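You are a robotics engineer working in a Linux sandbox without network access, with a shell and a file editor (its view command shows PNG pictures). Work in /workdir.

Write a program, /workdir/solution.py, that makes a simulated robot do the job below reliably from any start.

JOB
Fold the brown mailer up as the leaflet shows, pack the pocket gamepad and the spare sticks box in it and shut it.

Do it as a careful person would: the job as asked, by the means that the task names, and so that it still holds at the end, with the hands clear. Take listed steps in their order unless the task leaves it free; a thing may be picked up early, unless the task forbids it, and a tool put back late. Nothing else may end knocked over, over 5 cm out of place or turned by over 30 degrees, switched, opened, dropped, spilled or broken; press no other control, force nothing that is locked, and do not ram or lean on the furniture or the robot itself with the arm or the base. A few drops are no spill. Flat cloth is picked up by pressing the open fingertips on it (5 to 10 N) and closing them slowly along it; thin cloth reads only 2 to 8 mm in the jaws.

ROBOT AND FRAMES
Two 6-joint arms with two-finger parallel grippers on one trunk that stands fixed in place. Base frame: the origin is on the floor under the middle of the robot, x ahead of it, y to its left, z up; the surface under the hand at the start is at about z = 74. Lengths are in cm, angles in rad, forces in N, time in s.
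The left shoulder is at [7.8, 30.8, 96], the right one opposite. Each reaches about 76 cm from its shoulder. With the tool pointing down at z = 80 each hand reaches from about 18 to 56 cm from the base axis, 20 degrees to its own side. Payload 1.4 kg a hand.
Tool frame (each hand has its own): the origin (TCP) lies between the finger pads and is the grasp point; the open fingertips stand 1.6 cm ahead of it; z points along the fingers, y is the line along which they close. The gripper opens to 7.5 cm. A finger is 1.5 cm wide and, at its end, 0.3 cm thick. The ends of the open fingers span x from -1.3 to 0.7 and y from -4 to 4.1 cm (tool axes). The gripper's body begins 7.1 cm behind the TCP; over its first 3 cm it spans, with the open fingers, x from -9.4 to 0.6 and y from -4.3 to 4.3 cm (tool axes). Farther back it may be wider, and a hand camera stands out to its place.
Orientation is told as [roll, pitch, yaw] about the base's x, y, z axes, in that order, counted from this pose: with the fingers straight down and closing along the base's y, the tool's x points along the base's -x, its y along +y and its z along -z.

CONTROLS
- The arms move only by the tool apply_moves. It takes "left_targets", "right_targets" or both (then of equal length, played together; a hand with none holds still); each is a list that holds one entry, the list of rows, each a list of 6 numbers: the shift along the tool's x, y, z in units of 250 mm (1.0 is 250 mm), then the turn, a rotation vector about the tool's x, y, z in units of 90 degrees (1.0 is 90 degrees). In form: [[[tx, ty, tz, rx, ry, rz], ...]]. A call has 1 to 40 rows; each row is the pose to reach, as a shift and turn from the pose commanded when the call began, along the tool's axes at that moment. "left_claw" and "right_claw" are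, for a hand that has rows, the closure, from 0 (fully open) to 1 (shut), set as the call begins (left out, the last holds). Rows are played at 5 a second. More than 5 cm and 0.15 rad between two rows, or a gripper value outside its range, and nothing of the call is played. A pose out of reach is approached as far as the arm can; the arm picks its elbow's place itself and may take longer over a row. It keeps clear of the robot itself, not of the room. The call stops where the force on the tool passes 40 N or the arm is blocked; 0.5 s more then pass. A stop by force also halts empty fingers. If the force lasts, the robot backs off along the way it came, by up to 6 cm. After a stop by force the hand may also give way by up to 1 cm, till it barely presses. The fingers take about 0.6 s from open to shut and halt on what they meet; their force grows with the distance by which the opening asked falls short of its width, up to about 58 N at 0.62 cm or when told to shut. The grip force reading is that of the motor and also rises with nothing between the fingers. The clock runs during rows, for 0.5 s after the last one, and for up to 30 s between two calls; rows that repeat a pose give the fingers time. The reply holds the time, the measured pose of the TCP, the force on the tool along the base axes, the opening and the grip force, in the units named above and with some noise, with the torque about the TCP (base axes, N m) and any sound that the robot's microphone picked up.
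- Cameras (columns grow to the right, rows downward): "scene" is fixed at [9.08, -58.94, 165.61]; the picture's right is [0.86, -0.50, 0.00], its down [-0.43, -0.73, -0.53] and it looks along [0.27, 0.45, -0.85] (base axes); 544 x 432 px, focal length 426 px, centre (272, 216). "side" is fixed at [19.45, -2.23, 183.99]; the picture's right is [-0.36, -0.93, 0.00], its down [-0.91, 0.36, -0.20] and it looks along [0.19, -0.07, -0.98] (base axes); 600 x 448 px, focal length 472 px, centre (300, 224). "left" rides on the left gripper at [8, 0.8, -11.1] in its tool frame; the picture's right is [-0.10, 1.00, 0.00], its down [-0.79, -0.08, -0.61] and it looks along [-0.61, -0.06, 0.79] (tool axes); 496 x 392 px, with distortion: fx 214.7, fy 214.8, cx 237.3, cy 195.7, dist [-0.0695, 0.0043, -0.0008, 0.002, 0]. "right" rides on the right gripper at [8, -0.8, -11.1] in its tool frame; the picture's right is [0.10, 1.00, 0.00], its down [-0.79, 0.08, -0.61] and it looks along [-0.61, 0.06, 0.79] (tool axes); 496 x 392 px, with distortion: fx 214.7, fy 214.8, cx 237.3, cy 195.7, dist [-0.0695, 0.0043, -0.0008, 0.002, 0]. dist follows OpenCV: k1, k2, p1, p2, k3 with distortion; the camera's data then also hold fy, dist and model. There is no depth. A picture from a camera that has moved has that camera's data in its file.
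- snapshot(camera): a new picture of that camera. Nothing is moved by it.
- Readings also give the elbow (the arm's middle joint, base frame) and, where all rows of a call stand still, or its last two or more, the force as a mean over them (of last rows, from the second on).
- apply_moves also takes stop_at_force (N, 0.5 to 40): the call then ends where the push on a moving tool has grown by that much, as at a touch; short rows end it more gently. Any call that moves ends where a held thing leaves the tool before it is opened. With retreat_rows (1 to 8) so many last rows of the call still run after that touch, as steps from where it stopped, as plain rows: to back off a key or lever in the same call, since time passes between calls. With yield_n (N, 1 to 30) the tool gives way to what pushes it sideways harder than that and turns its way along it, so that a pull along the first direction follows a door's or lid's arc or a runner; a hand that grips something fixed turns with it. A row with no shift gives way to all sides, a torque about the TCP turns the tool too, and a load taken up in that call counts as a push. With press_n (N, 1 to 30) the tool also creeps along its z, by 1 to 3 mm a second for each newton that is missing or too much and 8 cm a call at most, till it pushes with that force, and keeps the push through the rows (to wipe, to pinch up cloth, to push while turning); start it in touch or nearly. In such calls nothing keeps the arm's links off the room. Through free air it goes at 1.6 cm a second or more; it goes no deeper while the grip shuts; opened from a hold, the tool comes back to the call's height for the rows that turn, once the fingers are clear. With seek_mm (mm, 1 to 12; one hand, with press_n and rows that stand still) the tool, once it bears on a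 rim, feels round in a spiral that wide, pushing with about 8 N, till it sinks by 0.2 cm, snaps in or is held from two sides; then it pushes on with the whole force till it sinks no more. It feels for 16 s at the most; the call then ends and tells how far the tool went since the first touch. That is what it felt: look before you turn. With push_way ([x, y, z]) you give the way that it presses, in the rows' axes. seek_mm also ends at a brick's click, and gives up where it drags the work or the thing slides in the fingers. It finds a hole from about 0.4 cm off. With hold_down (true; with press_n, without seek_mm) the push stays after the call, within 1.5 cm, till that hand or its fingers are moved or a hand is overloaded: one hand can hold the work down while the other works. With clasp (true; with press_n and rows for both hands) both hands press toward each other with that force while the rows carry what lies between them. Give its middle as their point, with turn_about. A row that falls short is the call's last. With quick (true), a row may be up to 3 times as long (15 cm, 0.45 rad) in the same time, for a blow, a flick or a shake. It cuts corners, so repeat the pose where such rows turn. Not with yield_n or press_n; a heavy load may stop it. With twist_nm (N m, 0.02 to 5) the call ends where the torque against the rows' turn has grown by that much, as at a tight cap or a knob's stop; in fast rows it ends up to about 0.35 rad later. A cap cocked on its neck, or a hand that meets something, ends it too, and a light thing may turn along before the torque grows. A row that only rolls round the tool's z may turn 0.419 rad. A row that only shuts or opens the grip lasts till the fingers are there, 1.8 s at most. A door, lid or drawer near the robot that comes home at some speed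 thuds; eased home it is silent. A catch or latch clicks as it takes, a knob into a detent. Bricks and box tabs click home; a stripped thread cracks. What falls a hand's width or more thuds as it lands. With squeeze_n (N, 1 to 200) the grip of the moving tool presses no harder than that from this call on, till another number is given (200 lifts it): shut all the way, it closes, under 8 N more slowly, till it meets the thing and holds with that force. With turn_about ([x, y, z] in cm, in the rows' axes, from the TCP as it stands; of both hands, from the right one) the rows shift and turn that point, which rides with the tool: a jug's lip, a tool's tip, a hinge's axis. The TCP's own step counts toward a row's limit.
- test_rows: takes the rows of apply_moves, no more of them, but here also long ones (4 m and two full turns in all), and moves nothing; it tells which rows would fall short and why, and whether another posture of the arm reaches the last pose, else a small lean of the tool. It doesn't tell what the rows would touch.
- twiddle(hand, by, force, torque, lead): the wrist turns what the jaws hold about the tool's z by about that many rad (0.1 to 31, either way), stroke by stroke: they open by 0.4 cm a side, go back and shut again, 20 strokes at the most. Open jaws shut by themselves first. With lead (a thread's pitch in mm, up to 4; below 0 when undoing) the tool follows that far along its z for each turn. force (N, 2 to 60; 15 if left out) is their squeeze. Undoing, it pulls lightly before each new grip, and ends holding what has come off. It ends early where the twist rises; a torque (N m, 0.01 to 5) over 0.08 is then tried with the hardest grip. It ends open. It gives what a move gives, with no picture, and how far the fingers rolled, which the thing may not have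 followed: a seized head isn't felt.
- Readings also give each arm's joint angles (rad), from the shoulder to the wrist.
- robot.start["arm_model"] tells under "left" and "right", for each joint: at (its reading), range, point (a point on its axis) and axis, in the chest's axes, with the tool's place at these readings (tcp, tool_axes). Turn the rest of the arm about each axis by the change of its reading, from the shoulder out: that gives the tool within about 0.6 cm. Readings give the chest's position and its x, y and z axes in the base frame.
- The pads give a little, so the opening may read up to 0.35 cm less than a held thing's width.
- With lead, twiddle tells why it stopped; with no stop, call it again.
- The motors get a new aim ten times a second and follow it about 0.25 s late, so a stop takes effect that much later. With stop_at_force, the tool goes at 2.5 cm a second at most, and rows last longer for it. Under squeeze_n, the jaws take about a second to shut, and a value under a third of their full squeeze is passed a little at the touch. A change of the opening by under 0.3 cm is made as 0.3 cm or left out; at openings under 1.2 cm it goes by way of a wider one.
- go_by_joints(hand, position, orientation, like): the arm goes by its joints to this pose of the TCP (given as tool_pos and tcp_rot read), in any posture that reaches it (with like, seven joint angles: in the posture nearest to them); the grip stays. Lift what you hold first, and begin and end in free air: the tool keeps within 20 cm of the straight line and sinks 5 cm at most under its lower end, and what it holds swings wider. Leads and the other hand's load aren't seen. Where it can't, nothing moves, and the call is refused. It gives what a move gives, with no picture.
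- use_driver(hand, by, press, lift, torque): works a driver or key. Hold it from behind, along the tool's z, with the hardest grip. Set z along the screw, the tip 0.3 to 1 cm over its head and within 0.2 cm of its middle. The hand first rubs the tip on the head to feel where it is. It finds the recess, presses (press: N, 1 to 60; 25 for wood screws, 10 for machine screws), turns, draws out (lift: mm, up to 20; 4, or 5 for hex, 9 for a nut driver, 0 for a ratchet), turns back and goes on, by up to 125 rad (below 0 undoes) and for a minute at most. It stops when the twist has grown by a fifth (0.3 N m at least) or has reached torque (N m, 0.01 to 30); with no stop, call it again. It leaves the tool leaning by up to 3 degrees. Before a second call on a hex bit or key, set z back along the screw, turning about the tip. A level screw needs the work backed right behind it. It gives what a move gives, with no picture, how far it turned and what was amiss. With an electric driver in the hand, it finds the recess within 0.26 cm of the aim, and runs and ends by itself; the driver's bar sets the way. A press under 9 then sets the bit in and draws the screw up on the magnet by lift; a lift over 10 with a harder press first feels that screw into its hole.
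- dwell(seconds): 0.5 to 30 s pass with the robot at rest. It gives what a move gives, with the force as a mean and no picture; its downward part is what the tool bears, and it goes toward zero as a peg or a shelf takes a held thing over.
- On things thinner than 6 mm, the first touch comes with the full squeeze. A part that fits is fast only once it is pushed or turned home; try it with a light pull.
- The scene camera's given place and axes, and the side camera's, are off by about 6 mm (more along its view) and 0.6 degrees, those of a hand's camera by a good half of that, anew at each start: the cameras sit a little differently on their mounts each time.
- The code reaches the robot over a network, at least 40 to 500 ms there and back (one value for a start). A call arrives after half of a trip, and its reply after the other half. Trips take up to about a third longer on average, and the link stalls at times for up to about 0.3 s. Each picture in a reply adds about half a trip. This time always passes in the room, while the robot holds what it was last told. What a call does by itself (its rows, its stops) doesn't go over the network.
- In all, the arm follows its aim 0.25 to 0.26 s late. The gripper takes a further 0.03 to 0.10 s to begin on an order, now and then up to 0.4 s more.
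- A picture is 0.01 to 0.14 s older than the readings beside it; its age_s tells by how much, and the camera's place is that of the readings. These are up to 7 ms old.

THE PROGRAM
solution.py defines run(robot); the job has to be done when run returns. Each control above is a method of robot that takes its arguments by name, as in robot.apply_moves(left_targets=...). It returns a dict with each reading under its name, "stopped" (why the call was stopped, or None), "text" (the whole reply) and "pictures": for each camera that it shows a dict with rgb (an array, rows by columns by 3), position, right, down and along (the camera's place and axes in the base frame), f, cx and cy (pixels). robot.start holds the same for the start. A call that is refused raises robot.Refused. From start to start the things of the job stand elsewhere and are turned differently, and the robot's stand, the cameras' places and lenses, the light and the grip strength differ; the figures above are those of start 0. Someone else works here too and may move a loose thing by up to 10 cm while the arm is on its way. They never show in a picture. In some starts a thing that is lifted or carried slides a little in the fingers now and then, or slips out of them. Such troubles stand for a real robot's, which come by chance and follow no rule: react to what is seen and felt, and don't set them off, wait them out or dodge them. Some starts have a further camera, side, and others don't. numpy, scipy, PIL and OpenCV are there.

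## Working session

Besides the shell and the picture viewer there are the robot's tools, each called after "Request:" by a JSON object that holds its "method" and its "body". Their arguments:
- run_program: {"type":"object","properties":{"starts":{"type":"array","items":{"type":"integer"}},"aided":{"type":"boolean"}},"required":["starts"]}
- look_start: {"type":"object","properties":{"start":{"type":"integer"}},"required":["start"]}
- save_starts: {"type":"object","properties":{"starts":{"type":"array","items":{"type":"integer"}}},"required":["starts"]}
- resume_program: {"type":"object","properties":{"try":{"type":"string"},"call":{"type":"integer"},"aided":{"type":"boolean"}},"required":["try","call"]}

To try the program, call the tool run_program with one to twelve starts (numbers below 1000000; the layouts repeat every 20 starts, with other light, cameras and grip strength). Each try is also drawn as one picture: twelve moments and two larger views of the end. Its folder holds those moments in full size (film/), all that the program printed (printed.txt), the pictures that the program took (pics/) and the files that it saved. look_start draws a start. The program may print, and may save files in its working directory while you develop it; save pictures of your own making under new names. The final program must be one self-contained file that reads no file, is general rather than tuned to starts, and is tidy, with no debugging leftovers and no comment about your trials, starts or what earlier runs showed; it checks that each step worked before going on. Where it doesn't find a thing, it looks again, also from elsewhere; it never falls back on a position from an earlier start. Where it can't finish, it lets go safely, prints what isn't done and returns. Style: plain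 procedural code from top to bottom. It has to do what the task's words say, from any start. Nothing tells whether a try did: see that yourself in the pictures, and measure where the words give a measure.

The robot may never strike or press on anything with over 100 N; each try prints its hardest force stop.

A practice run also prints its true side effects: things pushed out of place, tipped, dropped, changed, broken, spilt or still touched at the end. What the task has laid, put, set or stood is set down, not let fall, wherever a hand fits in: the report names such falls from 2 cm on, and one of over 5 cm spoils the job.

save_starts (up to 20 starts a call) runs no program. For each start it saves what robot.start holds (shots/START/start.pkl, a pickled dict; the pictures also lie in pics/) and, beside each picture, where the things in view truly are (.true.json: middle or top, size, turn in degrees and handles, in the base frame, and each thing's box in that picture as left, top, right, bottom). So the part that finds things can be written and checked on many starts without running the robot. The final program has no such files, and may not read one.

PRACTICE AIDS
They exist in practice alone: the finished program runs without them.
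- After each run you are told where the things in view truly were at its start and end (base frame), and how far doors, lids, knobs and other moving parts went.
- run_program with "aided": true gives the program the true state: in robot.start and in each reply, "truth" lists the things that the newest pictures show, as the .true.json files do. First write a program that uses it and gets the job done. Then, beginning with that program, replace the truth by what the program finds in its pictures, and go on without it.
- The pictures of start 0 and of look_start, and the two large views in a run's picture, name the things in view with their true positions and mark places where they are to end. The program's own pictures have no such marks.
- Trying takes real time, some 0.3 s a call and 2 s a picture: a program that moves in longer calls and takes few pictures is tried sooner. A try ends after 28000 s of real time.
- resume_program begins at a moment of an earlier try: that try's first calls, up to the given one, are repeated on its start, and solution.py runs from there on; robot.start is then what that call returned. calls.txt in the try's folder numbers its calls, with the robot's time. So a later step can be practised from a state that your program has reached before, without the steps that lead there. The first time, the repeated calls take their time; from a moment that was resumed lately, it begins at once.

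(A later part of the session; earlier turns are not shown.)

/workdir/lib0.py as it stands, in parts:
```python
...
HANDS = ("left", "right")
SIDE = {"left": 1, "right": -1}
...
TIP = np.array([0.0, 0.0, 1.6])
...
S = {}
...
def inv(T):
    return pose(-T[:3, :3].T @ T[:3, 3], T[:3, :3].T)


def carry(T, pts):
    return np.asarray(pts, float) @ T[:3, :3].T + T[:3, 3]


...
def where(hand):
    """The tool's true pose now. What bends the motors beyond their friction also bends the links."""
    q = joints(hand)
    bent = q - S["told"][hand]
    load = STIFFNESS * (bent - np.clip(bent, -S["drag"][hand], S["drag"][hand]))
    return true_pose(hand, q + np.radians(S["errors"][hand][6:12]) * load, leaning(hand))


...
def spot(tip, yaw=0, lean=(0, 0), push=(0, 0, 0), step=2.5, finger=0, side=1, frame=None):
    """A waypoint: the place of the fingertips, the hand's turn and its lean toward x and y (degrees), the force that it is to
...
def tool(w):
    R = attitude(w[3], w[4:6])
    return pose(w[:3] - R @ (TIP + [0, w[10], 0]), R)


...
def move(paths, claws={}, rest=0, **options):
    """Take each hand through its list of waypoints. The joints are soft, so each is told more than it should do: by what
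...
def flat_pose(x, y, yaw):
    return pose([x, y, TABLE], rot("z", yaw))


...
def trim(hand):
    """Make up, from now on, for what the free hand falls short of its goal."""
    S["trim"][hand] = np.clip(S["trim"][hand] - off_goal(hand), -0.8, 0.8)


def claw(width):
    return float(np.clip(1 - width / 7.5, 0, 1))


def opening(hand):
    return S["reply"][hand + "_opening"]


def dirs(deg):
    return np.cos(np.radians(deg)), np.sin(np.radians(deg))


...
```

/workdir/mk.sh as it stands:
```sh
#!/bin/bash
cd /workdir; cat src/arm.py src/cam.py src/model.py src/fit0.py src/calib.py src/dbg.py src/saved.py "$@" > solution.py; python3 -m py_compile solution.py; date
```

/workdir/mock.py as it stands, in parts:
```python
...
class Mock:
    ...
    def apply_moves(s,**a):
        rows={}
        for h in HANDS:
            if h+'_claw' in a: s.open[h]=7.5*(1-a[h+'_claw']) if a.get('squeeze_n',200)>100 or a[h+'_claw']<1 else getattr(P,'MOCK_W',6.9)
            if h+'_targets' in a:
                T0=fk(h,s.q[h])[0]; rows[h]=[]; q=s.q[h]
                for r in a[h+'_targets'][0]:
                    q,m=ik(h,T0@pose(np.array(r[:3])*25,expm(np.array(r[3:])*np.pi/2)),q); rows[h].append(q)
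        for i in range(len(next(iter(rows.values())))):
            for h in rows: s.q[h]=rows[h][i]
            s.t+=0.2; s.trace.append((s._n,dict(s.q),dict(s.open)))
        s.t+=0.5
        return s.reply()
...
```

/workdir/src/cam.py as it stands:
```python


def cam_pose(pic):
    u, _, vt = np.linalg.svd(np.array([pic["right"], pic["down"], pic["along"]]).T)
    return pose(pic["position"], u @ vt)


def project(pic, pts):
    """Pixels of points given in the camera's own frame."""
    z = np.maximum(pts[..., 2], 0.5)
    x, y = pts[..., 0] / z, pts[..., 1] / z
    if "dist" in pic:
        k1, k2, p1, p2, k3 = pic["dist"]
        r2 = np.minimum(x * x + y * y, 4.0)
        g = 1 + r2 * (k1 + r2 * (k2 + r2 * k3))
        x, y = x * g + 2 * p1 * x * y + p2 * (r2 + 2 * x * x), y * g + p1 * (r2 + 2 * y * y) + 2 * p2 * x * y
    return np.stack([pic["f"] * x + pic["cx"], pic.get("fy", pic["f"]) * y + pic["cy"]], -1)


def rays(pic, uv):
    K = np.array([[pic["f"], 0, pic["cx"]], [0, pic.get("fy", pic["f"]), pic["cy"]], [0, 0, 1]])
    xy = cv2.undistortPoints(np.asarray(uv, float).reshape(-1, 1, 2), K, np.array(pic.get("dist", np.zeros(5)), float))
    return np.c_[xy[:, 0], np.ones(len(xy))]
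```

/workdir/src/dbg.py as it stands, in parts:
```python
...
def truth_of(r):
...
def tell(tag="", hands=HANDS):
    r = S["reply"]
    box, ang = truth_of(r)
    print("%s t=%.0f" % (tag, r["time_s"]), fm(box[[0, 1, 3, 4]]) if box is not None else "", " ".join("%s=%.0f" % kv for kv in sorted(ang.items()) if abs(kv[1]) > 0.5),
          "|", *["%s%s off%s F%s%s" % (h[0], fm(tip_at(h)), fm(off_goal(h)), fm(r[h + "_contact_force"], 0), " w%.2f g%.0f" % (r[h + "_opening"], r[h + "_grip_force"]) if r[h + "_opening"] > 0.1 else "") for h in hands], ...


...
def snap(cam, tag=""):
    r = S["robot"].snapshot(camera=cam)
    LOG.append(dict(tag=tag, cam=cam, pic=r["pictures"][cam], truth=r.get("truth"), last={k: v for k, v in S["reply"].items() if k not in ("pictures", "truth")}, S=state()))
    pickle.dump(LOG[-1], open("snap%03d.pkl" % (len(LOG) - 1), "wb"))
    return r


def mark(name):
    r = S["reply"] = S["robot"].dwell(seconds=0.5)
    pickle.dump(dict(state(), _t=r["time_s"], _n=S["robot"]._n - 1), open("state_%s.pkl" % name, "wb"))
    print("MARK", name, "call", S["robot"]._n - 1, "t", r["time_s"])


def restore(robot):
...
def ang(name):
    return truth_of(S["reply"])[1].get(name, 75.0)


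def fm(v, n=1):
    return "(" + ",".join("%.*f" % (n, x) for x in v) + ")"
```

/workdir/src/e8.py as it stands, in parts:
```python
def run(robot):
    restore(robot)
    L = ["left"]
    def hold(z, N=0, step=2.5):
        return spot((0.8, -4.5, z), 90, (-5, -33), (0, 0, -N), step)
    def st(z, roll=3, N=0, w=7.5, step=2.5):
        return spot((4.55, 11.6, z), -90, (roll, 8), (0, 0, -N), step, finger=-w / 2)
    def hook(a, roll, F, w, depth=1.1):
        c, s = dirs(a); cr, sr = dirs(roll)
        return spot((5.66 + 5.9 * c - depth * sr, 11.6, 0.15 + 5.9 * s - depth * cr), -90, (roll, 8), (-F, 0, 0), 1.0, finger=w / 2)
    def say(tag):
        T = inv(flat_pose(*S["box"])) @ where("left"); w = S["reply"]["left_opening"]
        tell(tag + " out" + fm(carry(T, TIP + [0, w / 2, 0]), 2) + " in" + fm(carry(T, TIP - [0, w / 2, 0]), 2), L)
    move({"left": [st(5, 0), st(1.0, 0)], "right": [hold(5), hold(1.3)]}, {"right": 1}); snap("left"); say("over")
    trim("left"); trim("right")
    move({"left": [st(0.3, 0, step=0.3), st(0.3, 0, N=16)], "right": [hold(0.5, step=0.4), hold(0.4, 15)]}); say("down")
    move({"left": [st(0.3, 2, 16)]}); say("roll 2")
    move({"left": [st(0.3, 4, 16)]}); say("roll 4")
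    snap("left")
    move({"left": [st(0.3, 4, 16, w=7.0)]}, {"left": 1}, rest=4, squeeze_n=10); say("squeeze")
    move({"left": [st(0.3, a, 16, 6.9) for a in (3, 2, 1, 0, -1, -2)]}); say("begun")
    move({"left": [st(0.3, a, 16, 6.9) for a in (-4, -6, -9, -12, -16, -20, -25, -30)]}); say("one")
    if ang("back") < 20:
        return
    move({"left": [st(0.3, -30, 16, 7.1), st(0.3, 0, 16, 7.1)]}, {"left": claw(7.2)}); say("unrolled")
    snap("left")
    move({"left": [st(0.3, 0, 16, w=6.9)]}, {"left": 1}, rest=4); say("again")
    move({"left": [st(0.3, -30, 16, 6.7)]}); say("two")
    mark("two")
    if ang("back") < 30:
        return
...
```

Request:
{"method": "resume_program", "body": {"try": "005_start12", "call": 41, "aided": true}}

```text
start 12: the program ran to its end; ended at 60 s after 9 calls; force stops 0; side effects: pk mailer is still touched; pk mailer left side is still touched; picture: runs/025_start12/film.png
truly, at the start (base frame, cm): brown mailer middle [32.8, -0.5, 74.1], turned -87.0 degrees; pocket gamepad middle [43.8, 21.8, 74.8], turned -158.0 degrees; brown mailer inside top [33.2, -0.5, 74.3], turned -87.0 degrees; spare sticks box middle [45.4, -32.0, 75.0], turned -119.0 degrees; brown mailer right wall top middle [33.5, -17.0, 74.1], turned to 0.0 degrees (shut 90.0, open 0.0); brown mailer right inner wall middle [33.6, -20.4, 74.1], turned to 0.0 degrees (shut 90.0, open 0.0); brown mailer left wall top middle [32.0, 15.9, 74.1], turned to 0.0 degrees (shut 90.0, open 0.0); brown mailer right outer wall middle [33.3, -13.5, 74.1], turned to -0.0 degrees (shut 90.0, open 0.0); brown mailer left inner wall middle [31.9, 19.4, 74.1], turned to 0.0 degrees (shut 90.0, open 0.0); brown mailer left outer wall middle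 [32.2, 12.5, 74.1], turned to -0.0 degrees (shut 90.0, open 0.0); brown mailer left back ear middle [40.9, 11.8, 74.1], turned to 0.0 degrees (shut 90.0, open 0.0); brown mailer right back ear middle [41.9, -12.1, 74.1], turned to 0.0 degrees (shut 90.0, open 0.0); brown mailer right front ear middle [24.6, -12.9, 74.1], turned to -0.0 degrees (shut 90.0, open 0.0); brown mailer left front ear middle [23.6, 11.1, 74.1], turned to -0.0 degrees (shut 90.0, open 0.0); brown mailer left lid wing middle [49.8, 11.3, 74.1], turned to 0.0 degrees (shut 90.0, open 0.0); brown mailer right lid wing middle [50.7, -10.8, 74.1], turned to 0.0 degrees (shut 90.0, open 0.0)
truly, at the end (base frame, cm): brown mailer middle [32.8, -0.5, 74.1], turned -88.0 degrees; pocket gamepad middle [43.8, 21.8, 74.8], turned -158.0 degrees; brown mailer inside top [33.2, -0.5, 74.3], turned -88.0 degrees; spare sticks box middle [45.4, -32.0, 75.0], turned -119.0 degrees; brown mailer left back ear middle [41.0, 11.8, 74.2], turned to 0.2 degrees (shut 90.0, open 0.0); brown mailer left outer wall middle [32.3, 12.5, 74.1], turned to -0.0 degrees (shut 90.0, open 0.0); brown mailer right outer wall middle [33.3, -13.5, 74.1], turned to 0.0 degrees (shut 90.0, open 0.0); brown mailer left wall top middle [32.1, 16.0, 74.1], turned to 0.3 degrees (shut 90.0, open 0.0); brown mailer back wall middle [41.6, -0.1, 74.2], turned to 0.6 degrees (shut 90.0, open 0.0); brown mailer left inner wall middle [32.0, 19.4, 74.2], turned to -0.0 degrees (shut 90.0, open 0.0); brown mailer right back ear middle [42.0, -12.1, 74.2], turned to 0.0 degrees (shut 90.0, open 0.0); brown mailer front wall middle [24.0, -0.9, 74.2], turned to 0.0 degrees (shut 90.0, open 0.0); brown mailer right wall top middle [33.5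, -17.0, 74.2], turned to -0.0 degrees (shut 90.0, open 0.0); brown mailer right front ear middle [24.6, -12.8, 74.2], turned to 0.0 degrees (shut 90.0, open 0.0); brown mailer left lid wing middle [49.8, 11.2, 74.3], turned to -0.0 degrees (shut 90.0, open 0.0); brown mailer right inner wall middle [33.6, -20.4, 74.2], turned to -0.0 degrees (shut 90.0, open 0.0)
truly, parts that move: brown mailer right wall top turns from 90 (shut) to 0 (open) degrees: 0 at the start, 0 to 0 on the way, -0 at the end; brown mailer right inner wall turns from 90 (shut) to 0 (open) degrees: 0 at the start, 0 to 0 on the way, -0 at the end; brown mailer left wall top turns from 90 (shut) to 0 (open) degrees: 0 at the start, 0 to 0.3 on the way, 0.3 at the end; brown mailer right outer wall turns from 90 (shut) to 0 (open) degrees: -0 at the start, -0 to -0 on the way, 0 at the end; brown mailer left inner wall turns from 90 (shut) to 0 (open) degrees: 0 at the start, 0 to 0 on the way, -0 at the end; brown mailer left outer wall turns from 90 (shut) to 0 (open) degrees: -0 at the start, -0 to -0 on the way, -0 at the end; brown mailer left back ear turns from 90 (shut) to 0 (open) degrees: 0 at the start, 0 to 2.5 on the way, 0.2 at the end; brown mailer right back ear turns from 90 (shut) to 0 (open) degrees: 0 at the start, 0 to 0 on the way, 0 at the end
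over out(11.83,11.51,0.98) in(4.34,11.52,0.99) t=48 (32.8,-0.5,3.0,0.0)  | l(4.3,11.5,1.0) off(-0.2,-0.1,-0.0) F(-0,1,2) w7.49 g0
down out(12.11,11.67,0.21) in(4.62,11.70,0.24) t=51 (32.8,-0.5,3.0,0.0)  | l(4.6,11.7,0.2) off(0.1,0.1,-0.1) F(3,-3,23) w7.49 g0
roll 2 out(12.08,11.68,0.02) in(4.60,11.70,0.28) t=52 (32.8,-0.5,3.0,0.0)  | l(4.6,11.7,0.3) off(0.0,0.1,-0.0) F(-6,0,22) w7.49 g0
roll 4 out(12.05,11.75,-0.06) in(4.65,11.78,0.38) t=53 (32.8,-0.5,3.0,0.0)  | l(4.6,11.8,0.4) off(0.1,0.2,0.1) F(-9,1,23) w7.42 g0
squeeze out(12.05,11.71,0.09) in(5.49,11.74,0.32) t=55 (32.8,-0.5,2.0,0.0)  | l(5.3,11.7,0.3) off(0.7,0.2,0.0) F(0,0,19) w6.57 g7
begun out(11.69,11.70,0.67) in(5.50,11.64,0.35) t=57 (32.8,-0.5,2.0,0.0) back=3 backL=2 | l(5.2,11.6,0.3) off(0.6,0.1,0.0) F(4,-2,19) w6.20 g10
one out(8.81,11.79,2.32) in(5.48,11.65,0.48) t=60 (32.8,-0.5,2.0,0.0) back=1 | l(4.1,11.6,-0.3) off(-0.4,-0.0,-0.6) F(1,-2,12) w3.80 g0
```

```bash
cd /workdir && python3 - <<'E'
s=open('src/e8.py').read()
s=s.replace('spot((4.55, 11.6, z), -90, (roll, 8)','spot((4.5, 11.0, z), -86, (roll, 0)')
s=s.replace('11.6, 0.15 + 5.9 * s - depth * cr), -90, (roll, 8)','11.5, 0.15 + 5.9 * s - depth * cr), -86, (roll, 0)')
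s=s.replace('spot((0.8, -4.5, z), 90, (-5, -33)','spot((0.8, -6, z), 90, (-5, -33)')
s=s.replace('''    move({"left": [st(0.3, 2, 16)]}); say("roll 2")
    move({"left": [st(0.3, 4, 16)]}); say("roll 4")
    snap("left")
    move({"left": [st(0.3, 4, 16, w=7.0)]}''','''    move({"left": [st(0.3, 2.7, 16)]}); say("roll")
    move({"left": [st(0.3, 2.7, 16, w=7.1)]}''')
s=s.replace("(3, 2, 1, 0, -1, -2)","(2, 1, 0, -1, -2)")
open('src/e8.py','w').write(s)
E
./mk.sh src/e8.py && python3 mock.py
```

```text
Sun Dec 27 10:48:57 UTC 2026
mock ok: time 32 calls 24
left min [ 0.24  0.1   1.53  0.13  1.56 -0.84] max [0.82 0.96 2.19 0.94 1.98 0.12]
right min [ 0.23  0.08  2.11  0.01  1.09 -1.01] max [0.58 0.58 2.32 0.93 1.52 0.1 ]
```

Request:
{"method": "resume_program", "body": {"try": "005_start12", "call": 41, "aided": true}}

```text
start 12: the program ran to its end; ended at 59 s after 7 calls; force stops 0; side effects: pk mailer is still touched; pk mailer left side is still touched; picture: runs/026_start12/film.png
truly, at the start (base frame, cm): brown mailer middle [32.8, -0.5, 74.1], turned -87.0 degrees; pocket gamepad middle [43.8, 21.8, 74.8], turned -158.0 degrees; brown mailer inside top [33.2, -0.5, 74.3], turned -87.0 degrees; spare sticks box middle [45.4, -32.0, 75.0], turned -119.0 degrees; brown mailer right wall top middle [33.5, -17.0, 74.1], turned to 0.0 degrees (shut 90.0, open 0.0); brown mailer right inner wall middle [33.6, -20.4, 74.1], turned to 0.0 degrees (shut 90.0, open 0.0); brown mailer left wall top middle [32.0, 15.9, 74.1], turned to 0.0 degrees (shut 90.0, open 0.0); brown mailer right outer wall middle [33.3, -13.5, 74.1], turned to -0.0 degrees (shut 90.0, open 0.0); brown mailer left inner wall middle [31.9, 19.4, 74.1],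 turned to 0.0 degrees (shut 90.0, open 0.0); brown mailer left outer wall middle [32.2, 12.5, 74.1], turned to -0.0 degrees (shut 90.0, open 0.0); brown mailer left back ear middle [40.9, 11.8, 74.1], turned to 0.0 degrees (shut 90.0, open 0.0); brown mailer right back ear middle [41.9, -12.1, 74.1], turned to 0.0 degrees (shut 90.0, open 0.0); brown mailer right front ear middle [24.6, -12.9, 74.1], turned to -0.0 degrees (shut 90.0, open 0.0); brown mailer left front ear middle [23.6, 11.1, 74.1], turned to -0.0 degrees (shut 90.0, open 0.0); brown mailer left lid wing middle [49.8, 11.3, 74.1], turned to 0.0 degrees (shut 90.0, open 0.0); brown mailer right lid wing middle [50.7, -10.8, 74.1], turned to 0.0 degrees (shut 90.0, open 0.0)
truly, at the end (base frame, cm): brown mailer middle [32.7, -0.5, 74.1], turned -87.0 degrees; pocket gamepad middle [43.8, 21.8, 74.8], turned -158.0 degrees; brown mailer inside top [33.1, -0.5, 74.3], turned -87.0 degrees; spare sticks box middle [45.4, -32.0, 75.0], turned -119.0 degrees; brown mailer left back ear middle [40.8, 11.9, 74.4], turned to -0.3 degrees (shut 90.0, open 0.0); brown mailer right outer wall middle [33.4, -13.5, 74.1], turned to 0.0 degrees (shut 90.0, open 0.0); brown mailer left outer wall middle [32.1, 12.5, 74.1], turned to -0.0 degrees (shut 90.0, open 0.0); brown mailer left wall top middle [31.9, 16.0, 74.1], turned to 0.1 degrees (shut 90.0, open 0.0); brown mailer right back ear middle [42.0, -12.1, 74.4], turned to 0.0 degrees (shut 90.0, open 0.0); brown mailer right wall top middle [33.5, -17.0, 74.2], turned to -0.0 degrees (shut 90.0, open 0.0); brown mailer left lid wing middle [49.6, 11.4, 75.1], turned to 0.0 degrees (shut 90.0, open 0.0); brown mailer right front ear middle [24.7, -12.9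, 74.2], turned to 0.0 degrees (shut 90.0, open 0.0); brown mailer back wall middle [41.5, -0.1, 74.4], turned to 5.3 degrees (shut 90.0, open 0.0); brown mailer left inner wall middle [31.7, 19.4, 74.2], turned to -0.0 degrees (shut 90.0, open 0.0); brown mailer front wall middle [24.0, -0.9, 74.2], turned to 0.1 degrees (shut 90.0, open 0.0); brown mailer right inner wall middle [33.7, -20.4, 74.2], turned to -0.0 degrees (shut 90.0, open 0.0)
truly, parts that move: brown mailer right wall top turns from 90 (shut) to 0 (open) degrees: 0 at the start, 0 to 0 on the way, -0 at the end; brown mailer right inner wall turns from 90 (shut) to 0 (open) degrees: 0 at the start, 0 to 0 on the way, -0 at the end; brown mailer left wall top turns from 90 (shut) to 0 (open) degrees: 0 at the start, 0 to 0.1 on the way, 0.1 at the end; brown mailer right outer wall turns from 90 (shut) to 0 (open) degrees: -0 at the start, -0 to -0 on the way, 0 at the end; brown mailer left inner wall turns from 90 (shut) to 0 (open) degrees: 0 at the start, 0 to 0 on the way, -0 at the end; brown mailer left outer wall turns from 90 (shut) to 0 (open) degrees: -0 at the start, -0 to -0 on the way, -0 at the end; brown mailer left back ear turns from 90 (shut) to 0 (open) degrees: 0 at the start, -0.5 to 1.2 on the way, -0.3 at the end; brown mailer right back ear turns from 90 (shut) to 0 (open) degrees: 0 at the start, 0 to 0 on the way, 0 at the end
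over out(11.77,11.33,1.03) in(4.30,10.79,1.03) t=48 (32.8,-0.5,3.0,0.0)  | l(4.3,10.8,1.0) off(-0.2,-0.2,0.0) F(1,0,2) w7.49 g0
down out(11.89,11.73,0.10) in(4.42,11.22,0.16) t=51 (32.8,-0.5,3.0,0.0)  | l(4.4,11.2,0.2) off(-0.1,0.2,-0.1) F(2,-2,21) w7.49 g0
roll out(11.90,11.77,-0.09) in(4.47,11.26,0.24) t=52 (32.8,-0.5,3.0,0.0)  | l(4.4,11.3,0.2) off(-0.1,0.3,-0.1) F(-7,1,22) w7.46 g0
squeeze out(11.76,11.64,0.09) in(4.95,11.17,0.33) t=54 (32.8,-0.5,2.0,0.0)  | l(4.8,11.2,0.3) off(0.3,0.2,0.0) F(2,-1,17) w6.83 g11
begun out(11.70,11.63,0.49) in(4.92,11.16,0.26) t=56 (32.8,-0.5,2.0,0.0) back=4 backL=1 | l(4.9,11.2,0.3) off(0.4,0.2,-0.0) F(3,-0,20) w6.80 g10
one out(10.46,11.53,3.39) in(5.55,11.10,0.45) t=59 (32.7,-0.5,3.0,0.0) back=6 | l(5.1,11.1,0.2) off(0.6,0.1,-0.1) F(2,-1,13) w5.74 g0
```

```bash
cd /workdir && python3 - <<'E'
s=open('src/e8.py').read()
a=s.index('    move({"left": [st(5, 0), st(1.0, 0)]'); b=s.index('    if ang("back") < 20')
s=s[:a]+'''    move({"left": [st(5, 1.5), st(1.1, 1.5)], "right": [hold(5), hold(1.3)]}, {"right": 1}); snap("left"); say("over")
    trim("left"); trim("right")
    move({"left": [st(0.3, 1.5, step=0.3), st(0.3, 1.5, N=N)], "right": [hold(0.5, step=0.4), hold(0.4, 15)]}); say("down")
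    move({"left": [st(0.3, 1.5, N)]}, {"left": 1}, rest=4, squeeze_n=8); say("squeeze")
    w = opening("left")
    move({"left": [st(0.3, a, N, w) for a in (2.5, 3.5, 4.5)]}); say("seat")
    move({"left": [st(0.3, a, N, w) for a in np.arange(3, -6, -1)]}); say("begun")
    move({"left": [st(0.3, a, N, w - 0.1) for a in np.arange(-7, -18, -2)]}); say("half")
    move({"left": [st(0.3, a, N, w - 0.2) for a in np.arange(-20, -31, -2.5)]}); say("one")
'''+s[b:]
s=s.replace('    L = ["left"]\n','    L = ["left"]; N = 20\n').replace(', 16, ',', N, ')
s=s.replace('move({"left": [st(0.3, -30, N, 6.7)]}); say("two")','move({"left": [st(0.3, a, N, 6.7) for a in np.arange(-3, -31, -3)]}); say("two")')
open('src/e8.py','w').write(s)
E
./mk.sh src/e8.py && python3 mock.py
```

```text
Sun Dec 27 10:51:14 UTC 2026
mock ok: time 36 calls 25
left min [ 0.24  0.1   1.51  0.13  1.54 -0.85] max [0.82 1.   2.2  0.94 1.98 0.12]
right min [ 0.23  0.08  2.11  0.01  1.09 -1.01] max [0.58 0.58 2.32 0.93 1.52 0.1 ]
  NEAR (4, 'left table') (0.7, 'f2+1')
  NEAR (5, 'left table') (0.7, 'f2+1')
  NEAR (6, 'left table') (0.6, 'f2+1')
```

Request:
{"method": "resume_program", "body": {"try": "005_start12", "call": 41, "aided": true}}

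```text
start 12: the program ran to its end; ended at 71 s after 13 calls; force stops 0; side effects: pk mailer is still touched; pk mailer left back ear is still touched; pk mailer left side is still touched; picture: runs/027_start12/film.png
truly, at the start (base frame, cm): brown mailer middle [32.8, -0.5, 74.1], turned -87.0 degrees; pocket gamepad middle [43.8, 21.8, 74.8], turned -158.0 degrees; brown mailer inside top [33.2, -0.5, 74.3], turned -87.0 degrees; spare sticks box middle [45.4, -32.0, 75.0], turned -119.0 degrees; brown mailer right wall top middle [33.5, -17.0, 74.1], turned to 0.0 degrees (shut 90.0, open 0.0); brown mailer right inner wall middle [33.6, -20.4, 74.1], turned to 0.0 degrees (shut 90.0, open 0.0); brown mailer left wall top middle [32.0, 15.9, 74.1], turned to 0.0 degrees (shut 90.0, open 0.0); brown mailer right outer wall middle [33.3, -13.5, 74.1], turned to -0.0 degrees (shut 90.0, open 0.0); brown mailer left inner wall middle [31.9, 19.4, 74.1], turned to 0.0 degrees (shut 90.0, open 0.0); brown mailer left outer wall middle [32.2, 12.5, 74.1], turned to -0.0 degrees (shut 90.0, open 0.0); brown mailer left back ear middle [40.9, 11.8, 74.1], turned to 0.0 degrees (shut 90.0, open 0.0); brown mailer right back ear middle [41.9, -12.1, 74.1], turned to 0.0 degrees (shut 90.0, open 0.0); brown mailer right front ear middle [24.6, -12.9, 74.1], turned to -0.0 degrees (shut 90.0, open 0.0); brown mailer left front ear middle [23.6, 11.1, 74.1], turned to -0.0 degrees (shut 90.0, open 0.0); brown mailer left lid wing middle [49.8, 11.3, 74.1], turned to 0.0 degrees (shut 90.0, open 0.0); brown mailer right lid wing middle [50.7, -10.8, 74.1], turned to 0.0 degrees (shut 90.0, open 0.0)
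truly, at the end (base frame, cm): brown mailer middle [32.8, -0.5, 74.1], turned -88.0 degrees; pocket gamepad middle [43.8, 21.8, 74.8], turned -158.0 degrees; brown mailer inside top [33.2, -0.5, 74.3], turned -88.0 degrees; spare sticks box middle [45.4, -32.0, 75.0], turned -119.0 degrees; brown mailer left back ear middle [41.0, 11.8, 74.4], turned to -0.4 degrees (shut 90.0, open 0.0); brown mailer left outer wall middle [32.3, 12.5, 74.1], turned to 0.0 degrees (shut 90.0, open 0.0); brown mailer right outer wall middle [33.3, -13.5, 74.2], turned to 0.0 degrees (shut 90.0, open 0.0); brown mailer left wall top middle [32.1, 16.0, 74.2], turned to 0.2 degrees (shut 90.0, open 0.0); brown mailer right back ear middle [41.9, -12.1, 74.4], turned to 0.0 degrees (shut 90.0, open 0.0); brown mailer right wall top middle [33.5, -17.0, 74.2], turned to -0.0 degrees (shut 90.0, open 0.0); brown mailer left inner wall middle [32.0, 19.4, 74.2], turned to -0.0 degrees (shut 90.0, open 0.0); brown mailer back wall middle [41.6, -0.1, 74.4], turned to 4.5 degrees (shut 90.0, open 0.0); brown mailer right front ear middle [24.6, -12.8, 74.2], turned to 0.0 degrees (shut 90.0, open 0.0); brown mailer front wall middle [24.0, -0.9, 74.2], turned to 0.0 degrees (shut 90.0, open 0.0); brown mailer left lid wing middle [49.8, 11.2, 74.9], turned to -0.5 degrees (shut 90.0, open 0.0); brown mailer right inner wall middle [33.6, -20.4, 74.2], turned to -0.0 degrees (shut 90.0, open 0.0)
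truly, parts that move: brown mailer right wall top turns from 90 (shut) to 0 (open) degrees: 0 at the start, 0 to 0 on the way, -0 at the end; brown mailer right inner wall turns from 90 (shut) to 0 (open) degrees: 0 at the start, 0 to 0 on the way, -0 at the end; brown mailer left wall top turns from 90 (shut) to 0 (open) degrees: 0 at the start, 0 to 0.2 on the way, 0.2 at the end; brown mailer right outer wall turns from 90 (shut) to 0 (open) degrees: -0 at the start, -0 to -0 on the way, 0 at the end; brown mailer left inner wall turns from 90 (shut) to 0 (open) degrees: 0 at the start, 0 to 0 on the way, -0 at the end; brown mailer left outer wall turns from 90 (shut) to 0 (open) degrees: -0 at the start, -0 to -0 on the way, 0 at the end; brown mailer left back ear turns from 90 (shut) to 0 (open) degrees: 0 at the start, -3 to 0.2 on the way, -0.4 at the end; brown mailer right back ear turns from 90 (shut) to 0 (open) degrees: 0 at the start, 0 to 0 on the way, 0 at the end
over out(11.93,11.59,0.97) in(4.47,11.04,1.17) t=48 (32.8,-0.5,3.0,0.0)  | l(4.5,11.0,1.2) off(-0.0,0.0,0.1) F(0,0,2) w7.49 g0
down out(11.52,11.52,-0.19) in(4.05,11.00,0.10) t=51 (32.8,-0.5,3.0,0.0)  | l(4.0,11.0,0.1) off(-0.5,-0.0,-0.2) F(3,-1,27) w7.49 g0
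squeeze out(11.40,11.44,-0.15) in(4.17,10.92,0.13) t=53 (32.8,-0.5,3.0,0.0)  | l(4.0,10.9,0.1) off(-0.4,-0.1,-0.2) F(2,-1,27) w7.26 g7
seat out(11.58,11.51,-0.07) in(5.83,11.09,0.22) t=56 (32.8,-0.5,3.0,0.0)  | l(5.1,11.0,0.3) off(0.6,0.1,-0.0) F(-2,0,26) w5.78 g8
begun out(11.48,11.46,0.79) in(6.04,11.07,0.21) t=58 (32.8,-0.5,3.0,0.0) back=9 backL=-1 | l(5.2,11.0,0.1) off(0.7,0.0,-0.2) F(4,-0,22) w5.48 g10
half out(11.13,11.42,1.92) in(5.94,11.03,0.23) t=60 (32.8,-0.5,3.0,0.0) back=21 backL=-2 | l(5.1,11.0,-0.0) off(0.6,-0.0,-0.3) F(4,0,21) w5.48 g10
one out(10.54,11.41,3.15) in(5.89,11.02,0.33) t=62 (32.8,-0.5,3.0,0.0) back=34 backL=-3 | l(5.2,11.0,-0.1) off(0.7,-0.0,-0.4) F(6,-1,19) w5.45 g10
unrolled out(13.25,11.37,0.63) in(6.15,10.96,0.15) t=64 (32.8,-0.5,3.0,0.0) back=3 | l(6.2,11.0,0.2) off(1.7,0.0,-0.1) F(0,0,25) w7.13 g0
again out(11.45,11.51,0.28) in(6.06,11.16,0.10) t=66 (32.8,-0.5,3.0,0.0) back=3 | l(5.3,11.1,0.1) off(0.8,0.1,-0.2) F(3,-2,25) w5.41 g9
two out(6.86,11.15,0.69) in(6.17,11.09,0.31) t=69 (32.8,-0.5,2.0,0.0) back=4 | l(3.6,10.9,-1.1) off(-0.9,-0.2,-1.4) F(3,-1,16) w0.79 g0
MARK two call 13 t 70.5
```

```bash
cd /workdir && cat > src/job.py <<'E'


def other(hand):
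    return HANDS[hand == "left"]


def shifted(w, dz=0.0, push=None, step=None):
    """The same waypoint higher up, or with another push or pace."""
    w = w + np.r_[0, 0, dz, np.zeros(8)]
    w[6:9] = w[6:9] if push is None else push
    w[9] = w[9] if step is None else step
    return w


def press_on(spots, claws={}, height=5.0):
    """Come down on the card from above and then push as the waypoints say."""
    move({h: [shifted(w, height, 0), shifted(w, 0.9, 0)] for h, w in spots.items()}, claws)
    for h in spots:
        trim(h)
    move({h: [shifted(w, -0.45, 0, 0.35), w] for h, w in spots.items()})


def lift_off(hands, height=5.0, claws={}):
    move({h: [shifted(S["goal"][h], 0, 0), shifted(S["goal"][h], height, 0, 2.5)] for h in hands}, claws)
    for h in hands:
        S["trim"][h] = np.zeros(3)


def holding(hand, x=0.8, y=5.0, force=15):
    return spot((x, y, 0.3), -90, (-5, 33), (0, 0, -force), side=SIDE[hand])


def crack_wall(hand, end, angle, holder=None):
    """Pinch a wall's ear by its edges and tip the wall up with it. end is 1 for the back wall and -1 for the front."""
    def astride(x, y, tilt, width, force=14):
        return spot((x, y, 0.25), -90 + 4 * end, (end * tilt, 0), (0, 0, -force), finger=-end * width / 2, side=SIDE[hand])

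    spots = {hand: astride(5.45 * end, 11.0, 2.0, 6.6)}
    if holder is not None:
        spots[other(hand)] = holder
    press_on(spots, {hand: claw(6.6), other(hand): 1}); say("down", hand)
    move({hand: [astride(5.45 * end, 11.0, 2.4, 6.6)]}, {hand: 1}, rest=3, squeeze_n=12); say("squeeze", hand)
    width = opening(hand)
    if width < 5.1:
        return False
    x, y, _ = carry(inv(flat_pose(*S["box"])) @ where(hand), TIP + [0, -end * SIDE[hand] * width / 2, 0])
    y *= SIDE[hand]
    S["trim"][hand] = np.zeros(3)
    move({hand: [astride(x, y, 3.6, width)]}); say("seat", hand)
    move({hand: [astride(x, y, a, width) for a in np.r_[2.5:-6:-1.2, -7:-angle:-3, -angle]]}); say("lift", hand)
    width = opening(hand)
    up = S["goal"][hand]
    move({hand: [shifted(up, 0, 0)]}, {hand: claw(width + 0.7)}, rest=1, squeeze_n=200)
    away = shifted(up, 0, 0)
    away[:3] -= 4 * tool(up)[:3, 2]
    move({hand: [away]}); say("free", hand)
    return width > 5.1
E
cat >> src/dbg.py <<'E'


def say(tag, h):
    T = inv(flat_pose(*S["box"])) @ where(h); w = opening(h)
    tell(tag + (" f+" + fm(carry(T, TIP + [0, w / 2, 0]), 2) + " f-" + fm(carry(T, TIP - [0, w / 2, 0]), 2) if w > 0.5 else ""), [h])


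def true_box():
    b = truth_of(S["reply"])[0]
    S["box"] = np.array([b[0], b[1], b[3]])
E
cat > src/e8.py <<'E'


def run(robot):
    restore(robot)
    h = "right"
    ok = crack_wall(h, 1, 32, holding("left"))
    snap(h)
    if not ok or ang("back") < 7:
        return
    mark("cracked")
    def behind(a, r=12.8, y=12.6, d=1.7, step=2.0):
        c, s = dirs(a)
        return spot((5.66 + r * c, y, max(r * s - d * c, 0.7)), 0, (0, 47), step=step, side=-1)
    a0 = ang("back")
    move({h: [spot((14, 17, 9), -30, (0, 25), side=-1), spot((18.2, 17.5, 5), 0, (0, 47), side=-1), behind(a0, y=15, d=1.2), behind(a0, d=2.0, step=0.8)]}, {h: 1}); say("under", h)
    snap(h)
    for a in (20, 35, 50, 65, 80, 90):
        move({h: [behind(a)]}); say("sweep %d" % a, h)
    snap(h); snap("scene")
    mark("up")
    move({h: [behind(a, step=3) for a in (75, 60, 45)] + [behind(38, y=17)]}); say("free", h)
    mark("a")
E
sed -i 's#src/saved.py "$@"#src/saved.py src/job.py "$@"#' mk.sh; ./mk.sh src/e8.py && sed -i "s/getattr(P,'MOCK_W',6.9)/getattr(P,'MOCK_W',5.6)/" mock.py && python3 mock.py
```

```text
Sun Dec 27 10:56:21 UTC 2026
mock ok: time 37 calls 24
left min [ 0.24  0.08  2.13 -0.1   1.23 -0.74] max [0.69 0.59 2.33 0.92 1.52 0.11]
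right min [-0.02  0.11  0.85 -0.09  0.71 -1.05] max [0.75 1.23 2.28 1.14 1.91 0.1 ]
```

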